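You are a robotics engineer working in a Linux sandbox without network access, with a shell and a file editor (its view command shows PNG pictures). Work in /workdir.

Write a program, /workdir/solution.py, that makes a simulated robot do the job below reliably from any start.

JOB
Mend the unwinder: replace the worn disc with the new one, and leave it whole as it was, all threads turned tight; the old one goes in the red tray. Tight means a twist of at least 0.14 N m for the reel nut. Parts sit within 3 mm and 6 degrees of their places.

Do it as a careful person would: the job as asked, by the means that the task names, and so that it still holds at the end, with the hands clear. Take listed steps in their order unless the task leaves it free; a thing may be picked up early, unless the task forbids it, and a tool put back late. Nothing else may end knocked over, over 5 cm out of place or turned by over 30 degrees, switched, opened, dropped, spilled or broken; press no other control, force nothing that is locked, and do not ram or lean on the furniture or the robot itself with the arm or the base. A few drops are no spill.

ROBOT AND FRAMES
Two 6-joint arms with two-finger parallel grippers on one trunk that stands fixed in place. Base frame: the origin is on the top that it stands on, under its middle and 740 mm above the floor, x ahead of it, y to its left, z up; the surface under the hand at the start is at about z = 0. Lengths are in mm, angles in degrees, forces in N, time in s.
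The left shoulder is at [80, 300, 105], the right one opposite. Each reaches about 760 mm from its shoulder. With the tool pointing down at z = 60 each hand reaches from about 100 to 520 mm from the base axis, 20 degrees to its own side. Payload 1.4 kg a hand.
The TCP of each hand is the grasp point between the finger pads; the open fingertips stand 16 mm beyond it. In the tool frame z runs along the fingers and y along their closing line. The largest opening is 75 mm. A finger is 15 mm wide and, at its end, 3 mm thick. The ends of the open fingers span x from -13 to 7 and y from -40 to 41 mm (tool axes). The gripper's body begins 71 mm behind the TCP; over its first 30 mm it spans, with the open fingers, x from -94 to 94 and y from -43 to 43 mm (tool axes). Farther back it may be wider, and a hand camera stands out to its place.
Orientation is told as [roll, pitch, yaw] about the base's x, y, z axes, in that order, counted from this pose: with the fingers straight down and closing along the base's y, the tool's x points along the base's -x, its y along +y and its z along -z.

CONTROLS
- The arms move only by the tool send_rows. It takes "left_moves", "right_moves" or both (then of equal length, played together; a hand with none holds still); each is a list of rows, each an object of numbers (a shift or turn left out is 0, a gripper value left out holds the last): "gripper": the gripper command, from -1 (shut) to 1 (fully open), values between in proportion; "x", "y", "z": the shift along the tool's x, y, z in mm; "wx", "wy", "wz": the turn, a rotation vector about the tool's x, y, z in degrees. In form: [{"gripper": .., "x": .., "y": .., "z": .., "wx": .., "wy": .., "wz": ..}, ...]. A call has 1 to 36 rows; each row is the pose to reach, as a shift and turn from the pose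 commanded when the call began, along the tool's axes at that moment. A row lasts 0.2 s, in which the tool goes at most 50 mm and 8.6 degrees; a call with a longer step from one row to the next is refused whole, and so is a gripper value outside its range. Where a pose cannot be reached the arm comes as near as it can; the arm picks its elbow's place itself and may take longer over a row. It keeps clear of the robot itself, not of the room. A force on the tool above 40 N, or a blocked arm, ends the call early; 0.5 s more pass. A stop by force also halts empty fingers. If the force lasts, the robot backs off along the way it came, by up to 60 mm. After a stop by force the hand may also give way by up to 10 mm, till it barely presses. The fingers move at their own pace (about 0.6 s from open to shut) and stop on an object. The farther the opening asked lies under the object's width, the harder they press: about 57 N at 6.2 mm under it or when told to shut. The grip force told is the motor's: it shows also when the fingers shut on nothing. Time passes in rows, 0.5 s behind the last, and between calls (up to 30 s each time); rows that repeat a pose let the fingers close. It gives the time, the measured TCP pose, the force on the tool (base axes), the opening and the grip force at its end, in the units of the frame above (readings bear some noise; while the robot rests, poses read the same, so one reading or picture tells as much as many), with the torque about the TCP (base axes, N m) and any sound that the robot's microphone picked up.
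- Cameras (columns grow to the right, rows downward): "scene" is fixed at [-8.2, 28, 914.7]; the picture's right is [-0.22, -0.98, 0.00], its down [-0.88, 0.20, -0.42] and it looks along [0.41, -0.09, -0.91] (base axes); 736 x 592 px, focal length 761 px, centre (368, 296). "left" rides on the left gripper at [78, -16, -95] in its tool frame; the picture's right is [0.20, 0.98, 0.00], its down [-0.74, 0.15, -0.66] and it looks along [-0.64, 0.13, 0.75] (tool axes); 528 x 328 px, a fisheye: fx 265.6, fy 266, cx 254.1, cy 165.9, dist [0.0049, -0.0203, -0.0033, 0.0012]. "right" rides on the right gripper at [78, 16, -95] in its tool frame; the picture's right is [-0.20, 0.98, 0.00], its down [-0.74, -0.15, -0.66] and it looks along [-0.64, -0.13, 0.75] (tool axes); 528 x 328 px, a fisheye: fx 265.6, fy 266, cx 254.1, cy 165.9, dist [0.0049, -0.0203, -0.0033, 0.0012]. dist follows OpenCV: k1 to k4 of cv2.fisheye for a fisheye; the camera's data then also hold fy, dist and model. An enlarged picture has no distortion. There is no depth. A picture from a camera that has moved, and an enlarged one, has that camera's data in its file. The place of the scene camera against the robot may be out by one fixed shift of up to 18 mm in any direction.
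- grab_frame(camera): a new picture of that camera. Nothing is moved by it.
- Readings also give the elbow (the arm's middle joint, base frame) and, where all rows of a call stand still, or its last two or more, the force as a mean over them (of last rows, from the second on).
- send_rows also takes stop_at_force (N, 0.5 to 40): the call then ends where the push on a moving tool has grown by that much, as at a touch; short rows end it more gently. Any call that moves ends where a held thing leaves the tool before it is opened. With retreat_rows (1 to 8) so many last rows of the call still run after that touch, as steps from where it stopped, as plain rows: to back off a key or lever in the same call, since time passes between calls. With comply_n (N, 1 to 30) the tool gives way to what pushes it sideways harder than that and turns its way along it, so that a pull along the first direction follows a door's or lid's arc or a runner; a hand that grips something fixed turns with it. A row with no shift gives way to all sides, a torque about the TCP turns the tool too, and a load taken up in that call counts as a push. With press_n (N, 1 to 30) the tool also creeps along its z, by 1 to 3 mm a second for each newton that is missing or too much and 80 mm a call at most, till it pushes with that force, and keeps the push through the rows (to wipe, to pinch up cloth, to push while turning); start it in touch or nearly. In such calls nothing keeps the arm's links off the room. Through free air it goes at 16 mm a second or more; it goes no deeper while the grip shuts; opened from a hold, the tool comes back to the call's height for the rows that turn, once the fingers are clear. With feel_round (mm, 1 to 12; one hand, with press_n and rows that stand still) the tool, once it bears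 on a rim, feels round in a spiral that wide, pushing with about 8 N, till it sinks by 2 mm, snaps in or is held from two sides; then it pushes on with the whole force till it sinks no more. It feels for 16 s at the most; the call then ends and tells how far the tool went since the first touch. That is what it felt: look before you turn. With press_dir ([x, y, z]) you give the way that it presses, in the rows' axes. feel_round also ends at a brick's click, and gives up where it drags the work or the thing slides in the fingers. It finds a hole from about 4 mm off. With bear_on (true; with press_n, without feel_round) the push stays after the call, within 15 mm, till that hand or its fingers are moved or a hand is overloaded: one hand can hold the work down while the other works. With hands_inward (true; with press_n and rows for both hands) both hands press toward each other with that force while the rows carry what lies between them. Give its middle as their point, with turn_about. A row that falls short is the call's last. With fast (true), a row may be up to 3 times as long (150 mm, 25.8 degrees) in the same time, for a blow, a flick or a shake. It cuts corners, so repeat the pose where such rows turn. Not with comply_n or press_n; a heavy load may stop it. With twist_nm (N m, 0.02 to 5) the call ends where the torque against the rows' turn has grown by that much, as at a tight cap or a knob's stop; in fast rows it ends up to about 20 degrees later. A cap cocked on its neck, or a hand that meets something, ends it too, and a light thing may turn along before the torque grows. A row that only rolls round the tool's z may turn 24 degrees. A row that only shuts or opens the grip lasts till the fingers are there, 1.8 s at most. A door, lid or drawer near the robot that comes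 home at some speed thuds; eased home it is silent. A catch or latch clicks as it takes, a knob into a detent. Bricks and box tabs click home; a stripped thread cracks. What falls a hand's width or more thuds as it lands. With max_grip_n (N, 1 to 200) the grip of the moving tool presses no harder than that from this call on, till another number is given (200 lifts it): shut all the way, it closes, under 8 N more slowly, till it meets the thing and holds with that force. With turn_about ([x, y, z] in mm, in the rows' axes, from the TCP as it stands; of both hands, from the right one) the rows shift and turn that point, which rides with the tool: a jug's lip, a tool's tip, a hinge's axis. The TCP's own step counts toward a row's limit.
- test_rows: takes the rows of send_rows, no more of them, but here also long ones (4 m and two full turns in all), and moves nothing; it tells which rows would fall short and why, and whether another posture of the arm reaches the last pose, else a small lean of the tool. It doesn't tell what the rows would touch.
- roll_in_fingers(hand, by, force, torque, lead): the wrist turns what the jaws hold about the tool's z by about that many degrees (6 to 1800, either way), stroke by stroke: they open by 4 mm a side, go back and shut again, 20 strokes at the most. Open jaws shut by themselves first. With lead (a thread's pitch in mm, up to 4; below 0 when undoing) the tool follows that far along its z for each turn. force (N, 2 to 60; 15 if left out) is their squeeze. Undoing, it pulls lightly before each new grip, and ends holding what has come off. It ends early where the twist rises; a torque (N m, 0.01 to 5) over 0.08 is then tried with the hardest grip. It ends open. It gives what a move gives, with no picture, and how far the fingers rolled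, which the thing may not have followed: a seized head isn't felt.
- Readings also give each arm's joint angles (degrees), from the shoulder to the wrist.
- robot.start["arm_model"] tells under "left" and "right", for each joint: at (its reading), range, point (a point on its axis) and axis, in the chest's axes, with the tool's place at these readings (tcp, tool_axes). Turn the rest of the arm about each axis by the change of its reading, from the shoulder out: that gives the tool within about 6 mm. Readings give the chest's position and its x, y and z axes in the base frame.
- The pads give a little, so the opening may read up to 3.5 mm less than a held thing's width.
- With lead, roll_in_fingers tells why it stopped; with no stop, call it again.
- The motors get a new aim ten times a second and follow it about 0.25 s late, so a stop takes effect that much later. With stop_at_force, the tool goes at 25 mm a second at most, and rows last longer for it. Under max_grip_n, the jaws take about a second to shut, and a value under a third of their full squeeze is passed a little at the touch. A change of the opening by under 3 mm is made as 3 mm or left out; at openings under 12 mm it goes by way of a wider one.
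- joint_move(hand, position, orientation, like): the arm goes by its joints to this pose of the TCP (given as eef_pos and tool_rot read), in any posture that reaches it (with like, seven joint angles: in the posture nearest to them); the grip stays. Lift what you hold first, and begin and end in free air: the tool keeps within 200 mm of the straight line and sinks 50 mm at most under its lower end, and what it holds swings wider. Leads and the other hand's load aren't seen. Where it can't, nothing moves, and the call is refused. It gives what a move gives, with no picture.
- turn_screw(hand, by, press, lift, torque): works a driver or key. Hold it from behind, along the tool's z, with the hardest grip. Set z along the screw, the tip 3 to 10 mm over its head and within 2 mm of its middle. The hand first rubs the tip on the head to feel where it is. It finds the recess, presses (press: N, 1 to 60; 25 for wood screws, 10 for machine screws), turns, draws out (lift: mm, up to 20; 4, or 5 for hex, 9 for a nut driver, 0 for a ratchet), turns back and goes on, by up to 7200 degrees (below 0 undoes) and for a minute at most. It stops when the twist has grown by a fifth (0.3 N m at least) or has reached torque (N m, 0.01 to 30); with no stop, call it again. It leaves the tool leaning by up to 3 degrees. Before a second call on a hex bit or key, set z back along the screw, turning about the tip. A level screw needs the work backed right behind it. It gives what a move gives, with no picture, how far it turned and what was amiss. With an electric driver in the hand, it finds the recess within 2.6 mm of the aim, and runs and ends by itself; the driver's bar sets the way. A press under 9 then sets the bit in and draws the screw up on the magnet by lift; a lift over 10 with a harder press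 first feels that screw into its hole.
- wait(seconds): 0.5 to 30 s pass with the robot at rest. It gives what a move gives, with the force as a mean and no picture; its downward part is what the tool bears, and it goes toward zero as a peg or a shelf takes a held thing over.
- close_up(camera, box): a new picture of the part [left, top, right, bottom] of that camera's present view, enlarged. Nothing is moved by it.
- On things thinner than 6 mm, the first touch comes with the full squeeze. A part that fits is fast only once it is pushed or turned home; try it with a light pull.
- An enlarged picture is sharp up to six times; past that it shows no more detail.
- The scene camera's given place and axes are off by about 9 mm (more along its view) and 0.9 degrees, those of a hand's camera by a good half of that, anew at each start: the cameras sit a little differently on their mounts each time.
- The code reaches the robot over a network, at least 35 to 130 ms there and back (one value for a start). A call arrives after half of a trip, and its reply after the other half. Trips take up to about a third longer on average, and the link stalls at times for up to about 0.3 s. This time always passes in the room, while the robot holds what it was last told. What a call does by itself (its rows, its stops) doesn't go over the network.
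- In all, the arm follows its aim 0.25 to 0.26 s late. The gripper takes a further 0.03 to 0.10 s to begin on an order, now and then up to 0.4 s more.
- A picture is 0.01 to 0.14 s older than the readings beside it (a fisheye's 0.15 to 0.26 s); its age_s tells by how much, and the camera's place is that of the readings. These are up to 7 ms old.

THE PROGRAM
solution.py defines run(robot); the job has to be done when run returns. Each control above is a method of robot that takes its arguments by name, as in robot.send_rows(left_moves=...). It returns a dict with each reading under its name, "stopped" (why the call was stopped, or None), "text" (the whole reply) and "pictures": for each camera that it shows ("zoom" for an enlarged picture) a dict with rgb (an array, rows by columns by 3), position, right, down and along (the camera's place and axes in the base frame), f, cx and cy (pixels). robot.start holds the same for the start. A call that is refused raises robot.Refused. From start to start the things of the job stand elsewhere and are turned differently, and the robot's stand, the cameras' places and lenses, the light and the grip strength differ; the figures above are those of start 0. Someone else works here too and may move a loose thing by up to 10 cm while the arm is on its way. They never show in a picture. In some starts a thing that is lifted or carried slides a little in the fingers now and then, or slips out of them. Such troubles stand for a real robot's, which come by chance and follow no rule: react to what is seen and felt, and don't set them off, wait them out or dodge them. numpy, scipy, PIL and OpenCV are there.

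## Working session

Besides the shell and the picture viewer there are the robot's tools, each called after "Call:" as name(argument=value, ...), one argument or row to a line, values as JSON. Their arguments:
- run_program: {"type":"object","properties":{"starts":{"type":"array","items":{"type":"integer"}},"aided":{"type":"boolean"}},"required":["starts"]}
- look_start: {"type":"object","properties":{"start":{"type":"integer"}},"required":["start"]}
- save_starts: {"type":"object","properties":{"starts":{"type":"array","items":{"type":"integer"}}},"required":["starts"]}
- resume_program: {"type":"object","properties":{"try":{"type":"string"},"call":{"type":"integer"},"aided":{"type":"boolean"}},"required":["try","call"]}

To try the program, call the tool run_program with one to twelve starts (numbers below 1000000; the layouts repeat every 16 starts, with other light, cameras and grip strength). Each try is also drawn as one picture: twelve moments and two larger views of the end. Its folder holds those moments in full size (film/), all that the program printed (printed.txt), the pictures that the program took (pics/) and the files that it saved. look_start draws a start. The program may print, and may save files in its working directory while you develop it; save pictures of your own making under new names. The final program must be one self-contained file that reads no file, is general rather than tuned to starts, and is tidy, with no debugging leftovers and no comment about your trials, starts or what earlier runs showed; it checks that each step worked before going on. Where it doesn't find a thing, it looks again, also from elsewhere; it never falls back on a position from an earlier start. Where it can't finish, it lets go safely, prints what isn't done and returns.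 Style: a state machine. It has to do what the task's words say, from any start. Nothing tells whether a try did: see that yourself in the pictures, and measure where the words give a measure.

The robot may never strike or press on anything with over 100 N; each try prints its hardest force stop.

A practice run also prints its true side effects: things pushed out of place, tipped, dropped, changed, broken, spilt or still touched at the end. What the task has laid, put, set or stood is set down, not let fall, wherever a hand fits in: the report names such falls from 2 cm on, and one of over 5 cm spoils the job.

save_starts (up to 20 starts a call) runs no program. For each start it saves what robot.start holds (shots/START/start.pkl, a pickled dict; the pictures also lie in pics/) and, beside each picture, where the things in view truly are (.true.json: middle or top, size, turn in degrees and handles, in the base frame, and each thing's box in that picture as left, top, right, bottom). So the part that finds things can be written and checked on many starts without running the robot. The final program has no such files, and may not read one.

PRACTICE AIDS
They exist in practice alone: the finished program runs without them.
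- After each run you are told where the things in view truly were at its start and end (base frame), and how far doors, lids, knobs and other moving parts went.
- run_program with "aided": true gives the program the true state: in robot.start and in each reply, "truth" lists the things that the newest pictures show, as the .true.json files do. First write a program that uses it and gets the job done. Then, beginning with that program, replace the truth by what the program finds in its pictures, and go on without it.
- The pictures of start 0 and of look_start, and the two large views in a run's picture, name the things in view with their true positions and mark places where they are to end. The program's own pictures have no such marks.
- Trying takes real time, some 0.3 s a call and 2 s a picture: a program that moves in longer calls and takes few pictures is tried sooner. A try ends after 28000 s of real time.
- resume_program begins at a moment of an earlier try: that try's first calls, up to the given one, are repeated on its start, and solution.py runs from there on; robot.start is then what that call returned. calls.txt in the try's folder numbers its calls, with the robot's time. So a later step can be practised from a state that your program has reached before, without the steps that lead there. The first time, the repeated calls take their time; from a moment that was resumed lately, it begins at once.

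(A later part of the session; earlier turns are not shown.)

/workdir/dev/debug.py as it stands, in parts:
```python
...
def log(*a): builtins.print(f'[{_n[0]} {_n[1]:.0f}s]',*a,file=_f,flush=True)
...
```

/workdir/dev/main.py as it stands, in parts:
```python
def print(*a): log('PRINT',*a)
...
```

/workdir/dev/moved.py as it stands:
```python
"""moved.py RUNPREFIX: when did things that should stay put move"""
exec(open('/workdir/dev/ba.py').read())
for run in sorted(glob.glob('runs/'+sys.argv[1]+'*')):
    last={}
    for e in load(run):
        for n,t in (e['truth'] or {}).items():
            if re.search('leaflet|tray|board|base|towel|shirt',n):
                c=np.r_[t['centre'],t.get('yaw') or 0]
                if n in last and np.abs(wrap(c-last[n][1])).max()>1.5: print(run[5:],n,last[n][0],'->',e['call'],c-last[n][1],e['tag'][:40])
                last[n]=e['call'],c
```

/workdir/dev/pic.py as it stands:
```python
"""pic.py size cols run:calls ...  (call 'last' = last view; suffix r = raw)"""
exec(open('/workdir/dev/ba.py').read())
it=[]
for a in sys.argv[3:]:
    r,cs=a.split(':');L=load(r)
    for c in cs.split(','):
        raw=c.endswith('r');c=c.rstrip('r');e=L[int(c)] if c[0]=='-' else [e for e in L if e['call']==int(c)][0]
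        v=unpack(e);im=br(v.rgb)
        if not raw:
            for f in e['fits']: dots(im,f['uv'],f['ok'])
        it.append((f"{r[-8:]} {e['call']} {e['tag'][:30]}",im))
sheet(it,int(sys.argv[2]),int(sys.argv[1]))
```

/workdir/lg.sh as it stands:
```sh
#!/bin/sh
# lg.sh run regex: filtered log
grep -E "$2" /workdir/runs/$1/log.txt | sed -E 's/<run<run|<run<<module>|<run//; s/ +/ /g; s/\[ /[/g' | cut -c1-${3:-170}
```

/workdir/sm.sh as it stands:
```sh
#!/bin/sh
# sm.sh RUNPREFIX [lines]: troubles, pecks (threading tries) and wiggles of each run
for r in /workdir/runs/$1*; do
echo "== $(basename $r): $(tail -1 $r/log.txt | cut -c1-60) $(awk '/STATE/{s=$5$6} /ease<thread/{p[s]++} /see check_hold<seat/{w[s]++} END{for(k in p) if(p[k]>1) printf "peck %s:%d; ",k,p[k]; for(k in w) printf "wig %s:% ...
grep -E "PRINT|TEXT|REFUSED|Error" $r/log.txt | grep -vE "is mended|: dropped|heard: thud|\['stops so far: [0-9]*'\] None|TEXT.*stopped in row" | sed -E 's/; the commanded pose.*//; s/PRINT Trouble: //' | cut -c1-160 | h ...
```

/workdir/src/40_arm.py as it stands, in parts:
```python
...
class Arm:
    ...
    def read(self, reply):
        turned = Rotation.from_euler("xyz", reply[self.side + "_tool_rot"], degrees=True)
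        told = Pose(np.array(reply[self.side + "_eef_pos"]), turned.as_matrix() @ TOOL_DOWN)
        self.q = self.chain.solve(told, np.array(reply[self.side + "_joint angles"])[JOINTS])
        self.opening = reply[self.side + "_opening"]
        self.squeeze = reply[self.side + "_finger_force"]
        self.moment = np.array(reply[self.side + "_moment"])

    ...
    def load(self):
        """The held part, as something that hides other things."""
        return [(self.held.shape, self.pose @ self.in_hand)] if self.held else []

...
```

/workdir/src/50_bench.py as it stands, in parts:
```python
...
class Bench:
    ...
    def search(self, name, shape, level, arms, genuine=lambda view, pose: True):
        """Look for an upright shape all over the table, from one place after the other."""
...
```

Call:
run_program(
  starts=[63,64,65,66,67,68,69,70,71,74,75,78],
  aided=true,
)

```text
start 63: the program ran to its end; ended at 1342 s after 976 calls; force stops 0; side effects: none; picture: runs/028_start63/film.png
truly, at the start (base frame, mm): unwinder base middle [293.0, 79.0, 59.0], turned -36.0 degrees; new disc middle [419.0, 375.0, 21.0], turned 73.0 degrees; string reel middle [293.0, 79.0, 70.0], turned -36.0 degrees; centring bush middle [293.0, 79.0, 93.0], turned -36.0 degrees; reel nut middle [293.0, 79.0, 112.0], turned -36.0 degrees; red tray top [428.0, -149.0, 4.0], turned 97.0 degrees; spares board middle [419.0, 375.0, 8.0], turned -107.0 degrees; red t-shirt middle [417.0, -444.0, 32.0], its own corners (two of the hem, then the upper outer ends) [[496.0, -440.0, 1.0], [424.0, -448.0, 1.0], [368.0, -346.0, 1.0], [472.0, -521.0, 1.0]], the middle of its top edge [333.0, -422.0, 5.0], 21% lying open; red tray middle [428.0, -149.0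, 15.0], turned -83.0 degrees; unwinder leaflet middle [650.0, 47.0, 133.0], turned -96.0 degrees; towel middle [405.0, 679.0, 22.0], its own corners [[314.0, 662.0, 4.0], [368.0, 728.0, 4.0], [354.0, 763.0, 13.0], [534.0, 588.0, 10.0]], 25% lying open
truly, at the end (base frame, mm): unwinder base middle [293.0, 79.0, 59.0], turned -36.0 degrees; new disc middle [293.0, 79.0, 34.0], turned 30.0 degrees; reel hub middle [293.0, 79.0, 54.0], turned -41.0 degrees; string reel middle [293.0, 79.0, 70.0], turned -36.0 degrees; centring bush middle [292.0, 79.0, 92.0], turned -39.0 degrees; reel nut middle [293.0, 79.0, 111.0], turned 84.0 degrees; worn disc middle [430.0, -151.0, 9.0], turned -86.0 degrees; red tray top [428.0, -149.0, 4.0], turned 97.0 degrees; red t-shirt middle [417.0, -444.0, 32.0], its own corners (two of the hem, then the upper outer ends) [[496.0, -440.0, 1.0], [424.0, -448.0, 1.0], [368.0, -346.0, 1.0], [472.0, -521.0, 1.0]], the middle of its top edge [333.0, -422.0, 5.0], 21% lying open; spares board middle [419.0, 375.0, 8.0], turned -107.0 degrees; red tray middle [428.0, -149.0, 15.0], turned -83.0 degrees; towel middle [405.0, 679.0, 22.0], its own corners [[314.0, 662.0, 4.0], [368.0, 728.0, 4.0], [354.0, 763.0, 13.0], [534.0, 588.0, 10.0]], 25% lying open

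start 64: the program ran to its end; ended at 1421 s after 1106 calls; force stops 0; side effects: none; picture: runs/028_start64/film.png
truly, at the start (base frame, mm): unwinder base middle [370.0, 29.0, 59.0], turned -66.0 degrees; new disc middle [352.0, 233.0, 21.0], turned 79.0 degrees; string reel middle [370.0, 29.0, 70.0], turned -66.0 degrees; centring bush middle [370.0, 29.0, 93.0], turned -66.0 degrees; reel nut middle [370.0, 29.0, 112.0], turned -66.0 degrees; worn disc middle [370.0, 29.0, 35.0], turned -66.0 degrees; red tray top [337.0, -252.0, 4.0], turned 79.0 degrees; spares board middle [352.0, 233.0, 8.0], turned -101.0 degrees; red tray middle [337.0, -252.0, 15.0], turned -101.0 degrees; towel middle [355.0, 529.0, 22.0], its own corners [[264.0, 512.0, 4.0], [318.0, 578.0, 4.0], [304.0, 613.0, 13.0], [484.0, 438.0, 10.0]], 25% lying open; red t-shirt middle [367.0, -594.0, 32.0], its own corners (two of the hem, then the upper outer ends) [[446.0, -590.0, 1.0], [374.0, -598.0, 1.0], [318.0, -496.0, 1.0], [422.0, -671.0, 1.0]], the middle of its top edge [283.0, -572.0, 5.0], 21% lying open; unwinder leaflet middle [615.0, -23.0, 133.0], turned -88.0 degrees
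truly, at the end (base frame, mm): unwinder base middle [370.0, 29.0, 59.0], turned -66.0 degrees; new disc middle [370.0, 29.0, 35.0], turned 49.0 degrees; reel hub middle [369.0, 30.0, 54.0], turned -69.0 degrees; string reel middle [369.0, 30.0, 70.0], turned -66.0 degrees; centring bush middle [369.0, 30.0, 92.0], turned -68.0 degrees; reel nut middle [370.0, 29.0, 111.0], turned 48.0 degrees; worn disc middle [334.0, -254.0, 9.0], turned -124.0 degrees; red tray top [337.0, -252.0, 4.0], turned 79.0 degrees; red tray middle [337.0, -252.0, 15.0], turned -101.0 degrees; spares board middle [352.0, 233.0, 8.0], turned -101.0 degrees; towel middle [355.0, 529.0, 22.0], its own corners [[264.0, 512.0, 4.0], [318.0, 578.0, 4.0], [304.0, 613.0, 13.0], [484.0, 438.0, 10.0]], 25% lying open; red t-shirt middle [367.0, -594.0, 32.0], its own corners (two of the hem, then the upper outer ends) [[446.0, -590.0, 1.0], [374.0, -598.0, 1.0], [318.0, -496.0, 1.0], [422.0, -671.0, 1.0]], the middle of its top edge [283.0, -572.0, 5.0], 21% lying open

start 65: the program ran to its end; ended at 1301 s after 932 calls; force stops 0; side effects: none; picture: runs/028_start65/film.png
truly, at the start (base frame, mm): unwinder base middle [290.0, 98.0, 59.0], turned -118.0 degrees; new disc middle [422.0, 391.0, 21.0], turned 92.0 degrees; string reel middle [290.0, 98.0, 70.0], turned -118.0 degrees; centring bush middle [290.0, 98.0, 93.0], turned -118.0 degrees; reel nut middle [290.0, 98.0, 112.0], turned -118.0 degrees; red tray top [377.0, -103.0, 4.0], turned 116.0 degrees; spares board middle [422.0, 391.0, 8.0], turned -88.0 degrees; red t-shirt middle [417.0, -444.0, 32.0], its own corners (two of the hem, then the upper outer ends) [[496.0, -440.0, 1.0], [424.0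, -448.0, 1.0], [368.0, -346.0, 1.0], [472.0, -521.0, 1.0]], the middle of its top edge [333.0, -422.0, 5.0], 21% lying open; red tray middle [377.0, -103.0, 15.0], turned -64.0 degrees; unwinder leaflet middle [624.0, 126.0, 133.0], turned -86.0 degrees; towel middle [405.0, 679.0, 22.0], its own corners [[314.0, 662.0, 4.0], [368.0, 728.0, 4.0], [354.0, 763.0, 13.0], [534.0, 588.0, 10.0]], 25% lying open
truly, at the end (base frame, mm): unwinder base middle [290.0, 99.0, 59.0], turned -118.0 degrees; new disc middle [290.0, 98.0, 34.0], turned 30.0 degrees; reel hub middle [290.0, 99.0, 54.0], turned -116.0 degrees; string reel middle [290.0, 99.0, 70.0], turned -113.0 degrees; centring bush middle [290.0, 98.0, 92.0], turned -116.0 degrees; reel nut middle [290.0, 99.0, 111.0], turned -16.0 degrees; worn disc middle [373.0, -107.0, 9.0], turned -169.0 degrees; red tray top [377.0, -102.0, 4.0], turned 116.0 degrees; spares board middle [422.0, 391.0, 8.0], turned -88.0 degrees; red t-shirt middle [417.0, -444.0, 32.0], its own corners (two of the hem, then the upper outer ends) [[496.0, -440.0, 1.0], [424.0, -448.0, 1.0], [368.0, -346.0, 1.0], [472.0, -521.0, 1.0]], the middle of its top edge [333.0, -422.0, 5.0], 21% lying open; red tray middle [377.0, -102.0, 15.0], turned -64.0 degrees; towel middle [405.0, 679.0, 22.0], its own corners [[314.0, 662.0, 4.0], [368.0, 728.0, 4.0], [354.0, 763.0, 13.0], [534.0, 588.0, 10.0]], 25% lying open; unwinder leaflet middle [624.0, 126.0, 133.0], turned -86.0 degrees

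start 66: the program ran to its end; ended at 1223 s after 902 calls; force stops 0; side effects: none; picture: runs/028_start66/film.png
truly, at the start (base frame, mm): unwinder base middle [293.0, 83.0, 59.0], turned -143.0 degrees; new disc middle [386.0, 301.0, 21.0], turned 107.0 degrees; string reel middle [293.0, 83.0, 70.0], turned -143.0 degrees; centring bush middle [293.0, 83.0, 93.0], turned -143.0 degrees; reel nut middle [293.0, 83.0, 112.0], turned -143.0 degrees; red tray top [388.0, -259.0, 4.0], turned 83.0 degrees; spares board middle [386.0, 301.0, 8.0], turned -73.0 degrees; red tray middle [388.0, -259.0, 15.0], turned -97.0 degrees; red t-shirt middle [367.0, -544.0, 32.0], its own corners (two of the hem, then the upper outer ends) [[446.0, -540.0, 1.0], [374.0, -548.0, 1.0], [318.0, -446.0, 1.0], [422.0, -621.0, 1.0]], the middle of its top edge [283.0, -522.0, 5.0], 21% lying open; towel middle [355.0, 579.0, 22.0], its own corners [[264.0, 562.0, 4.0], [318.0, 628.0, 4.0], [304.0, 663.0, 13.0], [484.0, 488.0, 10.0]], 25% lying open; unwinder leaflet middle [595.0, 12.0, 133.0], turned -90.0 degrees
truly, at the end (base frame, mm): unwinder base middle [293.0, 83.0, 59.0], turned -143.0 degrees; new disc middle [293.0, 83.0, 34.0], turned 66.0 degrees; reel hub middle [293.0, 84.0, 54.0], turned -146.0 degrees; string reel middle [293.0, 83.0, 70.0], turned -144.0 degrees; centring bush middle [293.0, 83.0, 92.0], turned -145.0 degrees; reel nut middle [293.0, 83.0, 111.0], turned -28.0 degrees; worn disc middle [389.0, -259.0, 9.0], turned 166.0 degrees; red tray top [388.0, -259.0, 4.0], turned 83.0 degrees; spares board middle [386.0, 301.0, 8.0], turned -73.0 degrees; red tray middle [388.0, -259.0, 15.0], turned -97.0 degrees; red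 t-shirt middle [367.0, -544.0, 32.0], its own corners (two of the hem, then the upper outer ends) [[446.0, -540.0, 1.0], [374.0, -548.0, 1.0], [318.0, -446.0, 1.0], [422.0, -621.0, 1.0]], the middle of its top edge [283.0, -522.0, 5.0], 21% lying open; towel middle [355.0, 579.0, 22.0], its own corners [[264.0, 562.0, 4.0], [318.0, 628.0, 4.0], [304.0, 663.0, 13.0], [484.0, 488.0, 10.0]], 25% lying open

start 67: the program ran to its end; ended at 1261 s after 908 calls; force stops 0; side effects: none; picture: runs/028_start67/film.png
truly, at the start (base frame, mm): unwinder base middle [297.0, -123.0, 59.0], turned -79.0 degrees; new disc middle [303.0, 182.0, 21.0], turned 66.0 degrees; string reel middle [297.0, -123.0, 70.0], turned -79.0 degrees; centring bush middle [297.0, -123.0, 93.0], turned -79.0 degrees; reel nut middle [297.0, -123.0, 112.0], turned -79.0 degrees; red tray top [290.0, -332.0, 4.0], turned 66.0 degrees; red tray middle [290.0, -332.0, 15.0], turned -114.0 degrees; spares board middle [303.0, 182.0, 8.0], turned -114.0 degrees; towel middle [305.0, 479.0, 22.0], its own corners [[214.0, 462.0, 4.0], [268.0, 528.0, 4.0], [254.0, 563.0, 13.0], [434.0, 388.0, 10.0]], 25% lying open; unwinder leaflet middle [520.0, -76.0, 133.0], turned -89.0 degrees; red t-shirt middle [317.0, -644.0, 32.0], its own corners (two of the hem, then the upper outer ends) [[396.0, -640.0, 1.0], [324.0, -648.0, 1.0], [268.0, -546.0, 1.0], [372.0, -721.0, 1.0]], the middle of its top edge [233.0, -622.0, 5.0], 21% lying open
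truly, at the end (base frame, mm): unwinder base middle [297.0, -123.0, 59.0], turned -79.0 degrees; new disc middle [297.0, -123.0, 34.0], turned 11.0 degrees; string reel middle [297.0, -124.0, 70.0], turned -80.0 degrees; centring bush middle [297.0, -124.0, 92.0], turned -78.0 degrees; reel nut middle [297.0, -123.0, 111.0], turned 2.0 degrees; worn disc middle [293.0, -333.0, 9.0], turned -105.0 degrees; red tray top [290.0, -332.0, 4.0], turned 66.0 degrees; red tray middle [290.0, -332.0, 15.0], turned -114.0 degrees; towel middle [305.0, 479.0, 22.0], its own corners [[214.0, 462.0, 4.0], [268.0, 528.0, 4.0], [254.0, 563.0, 13.0], [434.0, 388.0, 10.0]], 25% lying open; spares board middle [303.0, 182.0, 8.0], turned -114.0 degrees; red t-shirt middle [317.0, -644.0, 32.0], its own corners (two of the hem, then the upper outer ends) [[396.0, -640.0, 1.0], [324.0, -648.0, 1.0], [268.0, -546.0, 1.0], [372.0, -721.0, 1.0]], the middle of its top edge [233.0, -622.0, 5.0], 21% lying open; unwinder leaflet middle [520.0, -76.0, 133.0], turned -89.0 degrees

start 68: the program ran to its end; ended at 1418 s after 1015 calls; force stops 0; side effects: none; picture: runs/028_start68/film.png
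truly, at the start (base frame, mm): unwinder base middle [303.0, -49.0, 59.0], turned -152.0 degrees; new disc middle [470.0, 254.0, 21.0], turned 79.0 degrees; string reel middle [303.0, -49.0, 70.0], turned -152.0 degrees; centring bush middle [303.0, -49.0, 93.0], turned -152.0 degrees; reel nut middle [303.0, -49.0, 112.0], turned -152.0 degrees; red tray top [378.0, -255.0, 4.0], turned 114.0 degrees; red tray middle [378.0, -255.0, 15.0], turned -66.0 degrees; spares board middle [470.0, 254.0, 8.0], turned -101.0 degrees; towel middle [405.0, 529.0, 22.0], its own corners [[314.0, 512.0, 4.0], [368.0, 578.0, 4.0], [354.0, 613.0, 13.0], [534.0, 438.0, 10.0]], 25% lying open; unwinder leaflet middle [643.0, -114.0, 133.0], turned -92.0 degrees; red t-shirt middle [417.0, -594.0, 32.0], its own corners (two of the hem, then the upper outer ends) [[496.0, -590.0, 1.0], [424.0, -598.0, 1.0], [368.0, -496.0, 1.0], [472.0, -671.0, 1.0]], the middle of its top edge [333.0, -572.0, 5.0], 21% lying open
truly, at the end (base frame, mm): unwinder base middle [303.0, -49.0, 59.0], turned -152.0 degrees; new disc middle [303.0, -50.0, 34.0], turned 32.0 degrees; string reel middle [303.0, -50.0, 70.0], turned -152.0 degrees; centring bush middle [302.0, -50.0, 92.0], turned -152.0 degrees; reel nut middle [303.0, -49.0, 111.0], turned -37.0 degrees; worn disc middle [379.0, -260.0, 9.0], turned -172.0 degrees; red tray top [378.0, -255.0, 4.0], turned 114.0 degrees; red tray middle [378.0, -255.0, 15.0], turned -66.0 degrees; spares board middle [470.0, 254.0, 8.0], turned -101.0 degrees; towel middle [405.0, 529.0, 22.0], its own corners [[314.0, 512.0, 4.0], [368.0, 578.0, 4.0], [354.0, 613.0, 13.0], [534.0, 438.0, 10.0]], 25% lying open; red t-shirt middle [417.0, -594.0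, 32.0], its own corners (two of the hem, then the upper outer ends) [[496.0, -590.0, 1.0], [424.0, -598.0, 1.0], [368.0, -496.0, 1.0], [472.0, -671.0, 1.0]], the middle of its top edge [333.0, -572.0, 5.0], 21% lying open; unwinder leaflet middle [643.0, -114.0, 133.0], turned -92.0 degrees

start 69: the program ran to its end; ended at 1537 s after 1002 calls; force stops 0; side effects: none; picture: runs/028_start69/film.png
truly, at the start (base frame, mm): unwinder base middle [351.0, -148.0, 59.0], turned -73.0 degrees; new disc middle [358.0, 78.0, 21.0], turned 101.0 degrees; string reel middle [351.0, -148.0, 70.0], turned -73.0 degrees; centring bush middle [351.0, -148.0, 93.0], turned -73.0 degrees; reel nut middle [351.0, -148.0, 112.0], turned -73.0 degrees; red tray top [311.0, -410.0, 4.0], turned 70.0 degrees; towel middle [305.0, 379.0, 22.0], its own corners [[214.0, 362.0, 4.0], [268.0, 428.0, 4.0], [254.0, 463.0, 13.0], [434.0, 288.0, 10.0]], 25% lying open; unwinder leaflet middle [557.0, -260.0, 133.0], turned -87.0 degrees; red tray middle [311.0, -410.0, 15.0], turned -110.0 degrees; spares board middle [358.0, 78.0, 8.0], turned -79.0 degrees
truly, at the end (base frame, mm): unwinder base middle [351.0, -148.0, 59.0], turned -73.0 degrees; new disc middle [352.0, -148.0, 34.0], turned 67.0 degrees; string reel middle [353.0, -148.0, 70.0], turned -75.0 degrees; centring bush middle [352.0, -148.0, 92.0], turned -79.0 degrees; reel nut middle [351.0, -148.0, 111.0], turned 39.0 degrees; worn disc middle [322.0, -416.0, 9.0], turned -132.0 degrees; red tray top [311.0, -410.0, 4.0], turned 70.0 degrees; towel middle [305.0, 379.0, 22.0], its own corners [[214.0, 362.0, 4.0], [268.0, 428.0, 4.0], [254.0, 463.0, 13.0], [434.0, 288.0, 10.0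]], 25% lying open; red tray middle [311.0, -410.0, 15.0], turned -110.0 degrees; unwinder leaflet middle [557.0, -260.0, 133.0], turned -87.0 degrees; spares board middle [358.0, 78.0, 8.0], turned -79.0 degrees; red t-shirt middle [317.0, -744.0, 32.0], its own corners (two of the hem, then the upper outer ends) [[396.0, -740.0, 1.0], [324.0, -748.0, 1.0], [268.0, -646.0, 1.0], [372.0, -821.0, 1.0]], the middle of its top edge [233.0, -722.0, 5.0], 21% lying open

start 70: the program ran to its end; ended at 1342 s after 896 calls; force stops 0; side effects: none; picture: runs/028_start70/film.png
truly, at the start (base frame, mm): unwinder base middle [250.0, -79.0, 59.0], turned -53.0 degrees; new disc middle [291.0, 127.0, 21.0], turned 63.0 degrees; string reel middle [250.0, -79.0, 70.0], turned -53.0 degrees; centring bush middle [250.0, -79.0, 93.0], turned -53.0 degrees; reel nut middle [250.0, -79.0, 112.0], turned -53.0 degrees; red tray top [324.0, -407.0, 4.0], turned 118.0 degrees; towel middle [355.0, 429.0, 22.0], its own corners [[264.0, 412.0, 4.0], [318.0, 478.0, 4.0], [304.0, 513.0, 13.0], [484.0, 338.0, 10.0]], 25% lying open; red tray middle [324.0, -407.0, 15.0], turned -62.0 degrees; spares board middle [291.0, 127.0, 8.0], turned -117.0 degrees; unwinder leaflet middle [580.0, -102.0, 133.0], turned -97.0 degrees; red t-shirt middle [367.0, -694.0, 32.0], its own corners (two of the hem, then the upper outer ends) [[446.0, -690.0, 1.0], [374.0, -698.0, 1.0], [318.0, -596.0, 1.0], [422.0, -771.0, 1.0]], the middle of its top edge [283.0, -672.0, 5.0], 21% lying open
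truly, at the end (base frame, mm): unwinder base middle [250.0, -79.0, 59.0], turned -53.0 degrees; new disc middle [250.0, -78.0, 34.0], turned 28.0 degrees; string reel middle [250.0, -78.0, 70.0], turned -54.0 degrees; centring bush middle [250.0, -78.0, 92.0], turned -58.0 degrees; reel nut middle [250.0, -79.0, 111.0], turned 60.0 degrees; worn disc middle [325.0, -408.0, 9.0], turned -132.0 degrees; red tray top [324.0, -407.0, 4.0], turned 118.0 degrees; red tray middle [324.0, -407.0, 15.0], turned -62.0 degrees; towel middle [355.0, 429.0, 22.0], its own corners [[264.0, 412.0, 4.0], [318.0, 478.0, 4.0], [304.0, 513.0, 13.0], [484.0, 338.0, 10.0]], 25% lying open; spares board middle [291.0, 127.0, 8.0], turned -117.0 degrees; unwinder leaflet middle [580.0, -102.0, 133.0], turned -97.0 degrees; red t-shirt middle [367.0, -694.0, 32.0], its own corners (two of the hem, then the upper outer ends) [[446.0, -690.0, 1.0], [374.0, -698.0, 1.0], [318.0, -596.0, 1.0], [422.0, -771.0, 1.0]], the middle of its top edge [283.0, -672.0, 5.0], 21% lying open

start 71: the program ran to its end; ended at 1324 s after 976 calls; force stops 0; side effects: none; picture: runs/028_start71/film.png
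truly, at the start (base frame, mm): unwinder base middle [387.0, -72.0, 59.0], turned -135.0 degrees; new disc middle [362.0, 196.0, 21.0], turned 126.0 degrees; string reel middle [387.0, -72.0, 70.0], turned -135.0 degrees; centring bush middle [387.0, -72.0, 93.0], turned -135.0 degrees; reel nut middle [387.0, -72.0, 112.0], turned -135.0 degrees; red tray top [382.0, -337.0, 4.0], turned 126.0 degrees; red tray middle [382.0, -337.0, 15.0], turned -54.0 degrees; spares board middle [362.0, 196.0, 8.0], turned -54.0 degrees; towel middle [355.0, 479.0, 22.0], its own corners [[264.0, 462.0, 4.0], [318.0, 528.0, 4.0], [304.0, 563.0, 13.0], [484.0, 388.0, 10.0]], 25% lying open; unwinder leaflet middle [609.0, -60.0, 133.0], turned -92.0 degrees; red t-shirt middle [367.0, -644.0, 32.0], its own corners (two of the hem, then the upper outer ends) [[446.0, -640.0, 1.0], [374.0, -648.0, 1.0], [318.0, -546.0, 1.0], [422.0, -721.0, 1.0]], the middle of its top edge [283.0, -622.0, 5.0], 21% lying open
truly, at the end (base frame, mm): unwinder base middle [387.0, -72.0, 59.0], turned -135.0 degrees; new disc middle [387.0, -72.0, 34.0], turned 74.0 degrees; string reel middle [387.0, -72.0, 70.0], turned -134.0 degrees; centring bush middle [387.0, -71.0, 92.0], turned -136.0 degrees; reel nut middle [387.0, -72.0, 111.0], turned 19.0 degrees; worn disc middle [383.0, -338.0, 9.0], turned -177.0 degrees; red tray top [382.0, -337.0, 4.0], turned 126.0 degrees; red tray middle [382.0, -337.0, 15.0], turned -54.0 degrees; towel middle [355.0, 479.0, 22.0], its own corners [[264.0, 462.0, 4.0], [318.0, 528.0, 4.0], [304.0, 563.0, 13.0], [484.0, 388.0, 10.0]], 25% lying open; spares board middle [362.0, 196.0, 8.0], turned -54.0 degrees; red t-shirt middle [367.0, -644.0,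 32.0], its own corners (two of the hem, then the upper outer ends) [[446.0, -640.0, 1.0], [374.0, -648.0, 1.0], [318.0, -546.0, 1.0], [422.0, -721.0, 1.0]], the middle of its top edge [283.0, -622.0, 5.0], 21% lying open; unwinder leaflet middle [609.0, -60.0, 133.0], turned -92.0 degrees

start 74: the program ran to its end; ended at 1189 s after 871 calls; force stops 0; side effects: none; picture: runs/028_start74/film.png
truly, at the start (base frame, mm): unwinder base middle [317.0, 3.0, 59.0], turned -62.0 degrees; new disc middle [240.0, 272.0, 21.0], turned 83.0 degrees; string reel middle [317.0, 3.0, 70.0], turned -62.0 degrees; centring bush middle [317.0, 3.0, 93.0], turned -62.0 degrees; reel nut middle [317.0, 3.0, 112.0], turned -62.0 degrees; red tray top [291.0, -269.0, 4.0], turned 115.0 degrees; red tray middle [291.0, -269.0, 15.0], turned -65.0 degrees; spares board middle [240.0, 272.0, 8.0], turned -97.0 degrees; unwinder leaflet middle [527.0, 37.0, 133.0], turned -90.0 degrees; red t-shirt middle [267.0, -544.0, 32.0], its own corners (two of the hem, then the upper outer ends) [[346.0, -540.0, 1.0], [274.0, -548.0, 1.0], [218.0, -446.0, 1.0], [322.0, -621.0, 1.0]], the middle of its top edge [183.0, -522.0, 5.0], 21% lying open; towel middle [255.0, 579.0, 22.0], its own corners [[164.0, 562.0, 4.0], [218.0, 628.0, 4.0], [204.0, 663.0, 13.0], [384.0, 488.0, 10.0]], 25% lying open
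truly, at the end (base frame, mm): unwinder base middle [317.0, 3.0, 59.0], turned -63.0 degrees; new disc middle [318.0, 3.0, 34.0], turned 3.0 degrees; string reel middle [318.0, 3.0, 70.0], turned -63.0 degrees; centring bush middle [318.0, 3.0, 92.0], turned -64.0 degrees; reel nut middle [317.0, 3.0, 111.0], turned 30.0 degrees; worn disc middle [295.0, -274.0, 9.0], turned -122.0 degrees; red tray top [298.0, -272.0, 4.0], turned 116.0 degrees; red tray middle [298.0, -272.0, 15.0], turned -64.0 degrees; spares board middle [240.0, 272.0, 8.0], turned -97.0 degrees; red t-shirt middle [267.0, -544.0, 32.0], its own corners (two of the hem, then the upper outer ends) [[346.0, -540.0, 1.0], [274.0, -548.0, 1.0], [218.0, -446.0, 1.0], [322.0, -621.0, 1.0]], the middle of its top edge [183.0, -522.0, 5.0], 21% lying open; towel middle [255.0, 579.0, 22.0], its own corners [[164.0, 562.0, 4.0], [218.0, 628.0, 4.0], [204.0, 663.0, 13.0], [384.0, 488.0, 10.0]], 25% lying open; unwinder leaflet middle [527.0, 37.0, 133.0], turned -90.0 degrees

start 75: the program ran to its end; ended at 1279 s after 953 calls; force stops 0; side effects: none; picture: runs/028_start75/film.png
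truly, at the start (base frame, mm): unwinder base middle [179.0, -97.0, 59.0], turned -98.0 degrees; new disc middle [361.0, 117.0, 21.0], turned 111.0 degrees; string reel middle [179.0, -97.0, 70.0], turned -98.0 degrees; centring bush middle [179.0, -97.0, 93.0], turned -98.0 degrees; reel nut middle [179.0, -97.0, 112.0], turned -98.0 degrees; red tray top [318.0, -360.0, 4.0], turned 123.0 degrees; red tray middle [318.0, -360.0, 15.0], turned -57.0 degrees; towel middle [355.0, 429.0, 22.0], its own corners [[264.0, 412.0, 4.0], [318.0, 478.0, 4.0], [304.0, 513.0, 13.0], [484.0, 338.0, 10.0]], 25% lying open; spares board middle [361.0, 117.0, 8.0], turned -69.0 degrees; unwinder leaflet middle [580.0, -101.0, 133.0], turned -92.0 degrees; red t-shirt middle [367.0, -694.0, 32.0], its own corners (two of the hem, then the upper outer ends) [[446.0, -690.0, 1.0], [374.0, -698.0, 1.0], [318.0, -596.0, 1.0], [422.0, -771.0, 1.0]], the middle of its top edge [283.0, -672.0, 5.0], 21% lying open
truly, at the end (base frame, mm): unwinder base middle [179.0, -97.0, 59.0], turned -98.0 degrees; new disc middle [179.0, -97.0, 34.0], turned 71.0 degrees; string reel middle [179.0, -97.0, 70.0], turned -98.0 degrees; centring bush middle [179.0, -97.0, 92.0], turned -88.0 degrees; reel nut middle [179.0, -97.0, 111.0], turned -3.0 degrees; worn disc middle [318.0, -360.0, 9.0], turned -168.0 degrees; red tray top [318.0, -360.0, 4.0], turned 123.0 degrees; red tray middle [318.0, -360.0, 15.0], turned -57.0 degrees; towel middle [355.0, 429.0, 22.0], its own corners [[264.0, 412.0, 4.0], [318.0, 478.0, 4.0], [304.0, 513.0, 13.0], [484.0, 338.0, 10.0]], 25% lying open; spares board middle [361.0, 117.0, 8.0], turned -69.0 degrees; red t-shirt middle [367.0, -694.0, 32.0],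 its own corners (two of the hem, then the upper outer ends) [[446.0, -690.0, 1.0], [374.0, -698.0, 1.0], [318.0, -596.0, 1.0], [422.0, -771.0, 1.0]], the middle of its top edge [283.0, -672.0, 5.0], 21% lying open; unwinder leaflet middle [580.0, -101.0, 133.0], turned -92.0 degrees

start 78: the program ran to its end; ended at 1268 s after 875 calls; force stops 0; side effects: none; picture: runs/028_start78/film.png
truly, at the start (base frame, mm): unwinder base middle [165.0, 2.0, 59.0], turned -77.0 degrees; new disc middle [355.0, 251.0, 21.0], turned 95.0 degrees; string reel middle [165.0, 2.0, 70.0], turned -77.0 degrees; centring bush middle [165.0, 2.0, 93.0], turned -77.0 degrees; reel nut middle [165.0, 2.0, 112.0], turned -77.0 degrees; red tray top [283.0, -253.0, 4.0], turned 102.0 degrees; spares board middle [355.0, 251.0, 8.0], turned -85.0 degrees; red tray middle [283.0, -253.0, 15.0], turned -78.0 degrees; unwinder leaflet middle [514.0, -55.0, 133.0], turned -90.0 degrees; towel middle [305.0, 529.0, 22.0], its own corners [[214.0, 512.0, 4.0], [268.0, 578.0, 4.0], [254.0, 613.0, 13.0], [434.0, 438.0, 10.0]], 25% lying open; red t-shirt middle [317.0, -594.0, 32.0], its own corners (two of the hem, then the upper outer ends) [[396.0, -590.0, 1.0], [324.0, -598.0, 1.0], [268.0, -496.0, 1.0], [372.0, -671.0, 1.0]], the middle of its top edge [233.0, -572.0, 5.0], 21% lying open
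truly, at the end (base frame, mm): unwinder base middle [165.0, 2.0, 59.0], turned -77.0 degrees; new disc middle [165.0, 2.0, 34.0], turned 35.0 degrees; string reel middle [166.0, 1.0, 70.0], turned -78.0 degrees; centring bush middle [165.0, 2.0, 92.0], turned -72.0 degrees; reel nut middle [165.0, 2.0, 111.0], turned 23.0 degrees; worn disc middle [286.0, -254.0, 9.0], turned -113.0 degrees; red tray top [284.0, -253.0, 4.0], turned 102.0 degrees; red tray middle [284.0, -253.0, 15.0], turned -78.0 degrees; spares board middle [355.0, 251.0, 8.0], turned -85.0 degrees; towel middle [305.0, 529.0, 22.0], its own corners [[214.0, 512.0, 4.0], [268.0, 578.0, 4.0], [254.0, 613.0, 13.0], [434.0, 438.0, 10.0]], 25% lying open; red t-shirt middle [317.0, -594.0, 32.0], its own corners (two of the hem, then the upper outer ends) [[396.0, -590.0, 1.0], [324.0, -598.0, 1.0], [268.0, -496.0, 1.0], [372.0, -671.0, 1.0]], the middle of its top edge [233.0, -572.0, 5.0], 21% lying open; unwinder leaflet middle [514.0, -55.0, 133.0], turned -90.0 degrees
```

```bash
cd /workdir && ./sm.sh 028 5 | sed -E 's/END real [0-9]+//; s/real//g'; python3 dev/moved.py 028 | grep -v "red tray"
```

```text
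== 028_start63: [976 1342s]  peck reelnut:3;  TW 0.25 0.28 0.31 0.32 fr 0.031 NUT 101.18
== 028_start64: [1106 1422s]  peck reelnut:7; peck reelhub:3; wig reel:1;  TW 0.2 0.24 0.31 0.33 fr 0.035 NUT 99.77
== 028_start65: [932 1301s]  wig reel:1;  TW 0.27 0.15 0.35 0.44 fr 0.044 NUT 102.01
[508 747s] the reel is not to be seen from close by.
== 028_start66: [902 1223s]   TW 0.26 0.29 0.3 0.32 fr 0.044 NUT 102.46
== 028_start67: [908 1261s]  peck newdisc:3; wig reel:1;  TW 0.23 0.3 0.32 0.29 fr 0.036 NUT 102.42
== 028_start68: [1015 1418s]  peck reelnut:5;  TW 0.28 0.27 0.3 0.37 fr 0.044 NUT 102.91
[468 641s] the right arm was stopped: stopped in row 8 (right hand): the held thing left the tool
== 028_start69: [1002 1537s]  peck reelnut:31; wig reel:1;  TW 0.28 0.29 0.28 0.35 fr 0.05 NUT 102.84
[736 1188s] the reel nut does not go over the spindle's tip.
== 028_start70: [896 1342s]  peck centringbush:3; peck reelnut:3; peck reelhub:3; wig reel:1;  TW 0.2 0.27 0.29 0.31 fr 0.034 NUT 103.62
[301 426s] the right arm was stopped: stopped in row 19 (right hand): the held thing left the tool
[419 587s] the red tray is not where it was seen.
[456 646s] the left arm was stopped: stopped in row 5 (left hand): the held thing left the tool
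== 028_start71: [976 1324s]   TW 0.2 0.27 0.27 0.35 fr 0.029 NUT 103.2
== 028_start74: [871 1189s]   TW 0.24 0.32 0.36 0.39 fr 0.073 NUT 103.35
== 028_start75: [953 1279s]  wig reel:1;  TW 0.23 0.29 0.3 0.35 fr 0.032 NUT 101.32
[569 820s] the centring bush is not to be seen from close by.
== 028_start78: [875 1268s]  peck reelnut:3;  TW 0.04 0.24 0.36 0.42 fr 0.039 NUT 103.01
[395 554s] the right arm was stopped: stopped in row 7 (right hand): the held thing left the tool
[818 1206s] the left arm was stopped: stopped in row 19 (left hand): the torque grew by the amount asked
```

```bash
cd /workdir && awk '/STATE fit reel nut/{f=1} /STATE tighten/{f=0} f' runs/028_start69/log.txt | grep -E "HOLD|see sight_spindle|ease<thread|STATE|PRINT|THREAD" | sed -E 's/ [0-9]+s\]/]/; s/\] \[[^]]*\] dq \[[^]]*\]/]/; s/ +/ /g; s/\[ /[/g; s/ Mz.*//; s/see sight_spindle[^ ]*/sp/; s/ off.*//; s/. ease<thread<fit/e/; s/HOLD True reel nut/H/' | awk '!(/ e p/ && (++k%2==0))' | (head -14; echo ...; tail -11); ./lg.sh 028_start70 'visit_tray' 150 | grep "see " | head -8; ./lg.sh 028_start78 '^\[8(0[0-9]|1[0-9]|2[0-9]|3[0-9]) .*(NUT|TEXT|travel<stroke)' 200 | sed -E 's/dq \[[^]]*\] //' | cut -c1-150
```

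```text
[611] STATE fit reel nut real 1466
[624] H [-0.1 0.6 3.9] lean 19.6 roll 1.2
[630] H [-0.2 0.7 3.9] lean 19.6 roll 1.0
[631] sp q=0.65 n=435 at [351.4 -151.9 -1.3]
[635] e p [347.9 -153.4 138.5] miss [0. -0.1 12.3] F [-0.9 -0.3 4.8]
[638] H [-0.2 0.7 3.7] lean 20.7 roll 0.6
[639] sp q=0.69 n=447 at [350.8 -152.6 -0.5]
[642] e p [347.8 -155.2 138.7] miss [0.1 -0.2 12. ] F [-1.1 -0.4 4.3]
[645] H [-0.2 0.6 3.7] lean 20.8 roll 0.5
[646] sp q=0.68 n=432 at [350.9 -152.9 -0.5]
[649] e p [345.8 -154.9 136.4] miss [0.4 0.1 9.7] F [-0.3 0.1 2.4]
[652] H [-0.2 0.6 3.6] lean 20.7 roll 0.3
[653] sp q=0.67 n=436 at [350.6 -152.1 -0.5]
[659] e p [348.3 -153.1 138.2] miss [-0.3 -0.7 11.6] F [-2. -0.7 5. ]
...
[407 578s] see sight<visit_tray<discard q=0.82 n=71 at [309.5 -421.3 -38.8] off [-11.6 -37. -38.8] [-0.4 -0.1 -0.1]
[409 578s] see search<find_tray<visit_tray q=0.68 n=104 at [313.7 -375.7 8.9] off [-11. 13.8 8.9] [1.9 0.9 4.1]
[412 582s] see sight<visit_tray<discard q=0.80 n=71 at [309.4 -421.6 -38.8] off [-9.7 -37.1 -38.8] [-0.2 0. -0.2]
[414 582s] see search<find_tray<visit_tray q=0.68 n=104 at [325.8 -392.5 -8.3] off [0.9 -2.6 -8.3] [0.6 0.2 4.1]
[417 587s] see sight<visit_tray<discard q=0.79 n=71 at [309.4 -421.5 -38.8] off [-11.4 -37.1 -38.8] [-0.1 -0. -0.3]
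[419 587s] see search<find_tray<visit_tray q=0.68 n=104 at [324.2 -390.2 -6. ] off [-0.8 -0.4 -6. ] [0.8 0.2 4.2]
[426 597s] see sight<visit_tray<discard q=0.79 n=76 at [308.9 -411.4 -1.8] off [-11.7 -27. -1.8] [-0.2 0.1 -0.1]
[895 1341s] see sight<visit_tray<inspect q=0.66 n=98 at [303.8 -412.9 5.4] off [-4.9 -1.4 5.4] [-0.4 0.7 -0. ]
[814 1196s] NUT 105.43 10 100
[818 1206s] TEXT send_rows ['stopped in row 19 (left hand): the torque grew by the amount asked; the commanded pose is now the measured one'] stopped 
[834 1223s] NUT 103.24 10 100
```

```bash
cd /workdir && awk '/STATE fit reel nut/{f=1} /STATE tighten/{f=0} f' runs/028_start69/log.txt > /tmp/n.txt; grep -E "ease<thread" /tmp/n.txt | awk 'NR%2==1' | sed -E 's/ [0-9]+s\].* p \[/ /; s/\] miss \[ *[-0-9.]+ +[-0-9.]+ +([-0-9.]+) *\].*/ (\1)/; s/ +/ /g' | tr '\n' ';'; echo; grep "see sight_spindle" /tmp/n.txt | sed -E 's/.*q=([0-9.]+).* at \[([^]]*)\].*/\1 \2/; s/ +/ /g' | tr '\n' ';'; echo; grep -E "sight_on_spindle<measure" runs/028_start69/log.txt | sed -E 's/ [0-9]+s\].*q=([0-9.]+).* at \[([^]]*)\].*/ \1 \2/; s/ +/ /g' | awk 'NR%4==1' | tr '\n' ';'; python3 dev/pic.py 480 2 028_start69:630,631 | tail -1
```

```text
[635 347.9 -153.4 138.5 (12.3);[642 347.8 -155.2 138.7 (12.);[649 345.8 -154.9 136.4 (9.7);[659 348.3 -153.1 138.2 (11.6);[667 345. -152.8 138.4 (11.8);[674 346.2 -156.4 138.3 (11.4);[684 347.5 -150.9 138.6 (12.);[691 349.1 -154.6 138.2 (11.4);[698 343.9 -155. 138.1 (11.5);[705 349.9 -151.6 138.4 (11.6);[712 344.4 -151.7 138.2 (11.7);[719 346.6 -156.2 138.1 (11.5);[726 346.6 -149.8 138.2 (11.8);[735 349.9 -155.8 138.3 (11.8);[751 347.6 -154.5 138.3 (11.7);[759 346. -153.9 130.1 (3.5);
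0.65 351.4 -151.9 -1.3;0.69 350.8 -152.6 -0.5;0.68 350.9 -152.9 -0.5;0.67 350.6 -152.1 -0.5;0.64 350.7 -152.7 -0.5;0.66 350.7 -153.2 -0.2;0.66 350.4 -151.8 -0.4;0.65 351.1 -153.3 -0.2;0.65 350.6 -152.6 -0.5;0.65 350.7 -152.7 -0.2;0.64 350.8 -152.9 -0.5;0.65 350.8 -152.7 -0.4;0.65 350.7 -152.7 -0.5;0.64 350.9 -153.2 -0.4;0.65 351.6 -153.5 -0.3;0.66 350.5 -152.5 -0.3;0.69 350.9 -153.5 -0.6;
[154 0.80 348.8 -152.3 103. ;[198 0.79 349.6 -153.4 105.8;[246 0.83 349.6 -153.6 108.8;[798 0.81 348.6 -151.4 109.6;[842 0.81 348.8 -150.9 106.9;[886 0.79 348.9 -151.2 104.2;[985 0.71 349.9 -152.9 102.1;
```

View /workdir/pics/a.png

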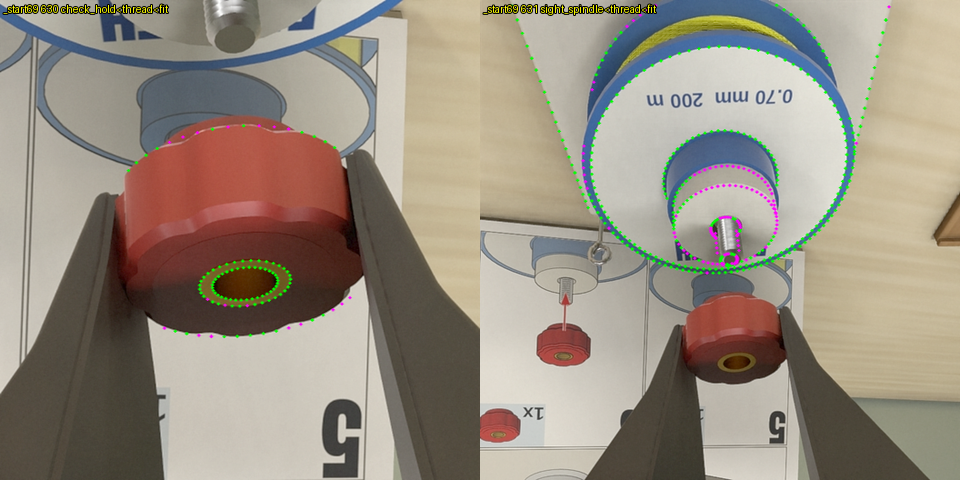

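```bash
cd /workdir && cat dev/ba.py && cat > dev/tipset.py <<'E'
exec(open('/workdir/dev/ba.py').read())
import glob,re,pickle
out=[]
for r in sorted(glob.glob('/workdir/runs/0[12]*')):
    n=r.split('/')[-1]
    if n[:3] not in('019','020','021','023','026','028'): continue
    T=open(r+'/log.txt').read().split('\n');st='';first=None;hit=None;k=0
    for l in T:
        if 'STATE' in l: st=l
        if 'fit reel nut' in st and 'see sight_spindle<thread' in l:
            k+=1
            if first is None: first=int(l[1:].split()[0])
        if 'tighten' in st and 'sight_on_spindle<measure' in l and hit is None: hit=np.array(re.search(r'at \[([^]]*)\]',l).group(1).split(),float)
    if first is None or hit is None: continue
    e=[e for e in load(n) if e['call']==first][0]
    out.append((n,e,hit,k))
pickle.dump(out,open('/workdir/dev/tipset.pkl','wb'));print(len(out))
E
python3 dev/tipset.py
```

```text
exec(open('/workdir/dev/off.py').read().split("if __name__")[0])
def bundle(obs,D,free,iters=6,tilt=20):
    """obs: list of [view,pose,build]; refines D[free] with the poses marginalised"""
    for it in range(iters):
        A=np.eye(len(free))*.05;b=np.zeros(len(free));qs=[]
        for o in obs:
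            V,_,bl=o[:3];m=bl(D);tl=o[3] if len(o)>3 else tilt;s=refine(V,m,o[1],20,tl,spreads=(3,2,1.5));P=o[1]=s.pose
            O=Outline(V,m,P);e,w0=O.search(3.5 if it<2 else 1.5);w=w0/(1+(e/(3. if it<2 else .8))**2)**2
            g=O.pull();J=np.c_[g,np.radians(np.cross(O.points-P.p,g))];eye=P.local(V.camera.p);Xl=P.local(O.points);Jd=[]
            for k in free:
                ps=[x.samples(eye)[0] for x in bl({**D,k:D[k]+.001}).edges];X2=np.concatenate(ps);I2=np.repeat(np.arange(len(ps)),[len(p) for p in ps])
                j=(np.linalg.norm(Xl[:,None]-X2[None],axis=2)+1e3*(O.edge[:,None]!=I2[None])).argmin(1)
                Jd.append(np.clip(np.sum(((X2[j]-Xl)@P.R.T)*g,1)/.001,-50,50))
            Jd=np.array(Jd).T;Hi=np.linalg.inv(J.T@(J*w[:,None])+np.eye(6)*1e-3);B=Jd.T@(J*w[:,None])
            A+=Jd.T@(Jd*w[:,None])-B@Hi@B.T;b+=Jd.T@(w*e)-B@Hi@J.T@(w*e);qs.append(s.quality)
        x=np.linalg.solve(A,b)
        for k,v in zip(free,x): D[k]+=v
    sd=np.sqrt(np.diag(np.linalg.inv(A)))*.3
    print({k:f'{D[k]:.2f}~{s:.2f}' for k,s in zip(free,sd)},'q',np.round(qs,2))
def br(a): return (255*(a/a.max())**.7).astype(np.uint8)
def views(*runs): return {e['call']:e for r in runs for e in load(r)}
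48
```

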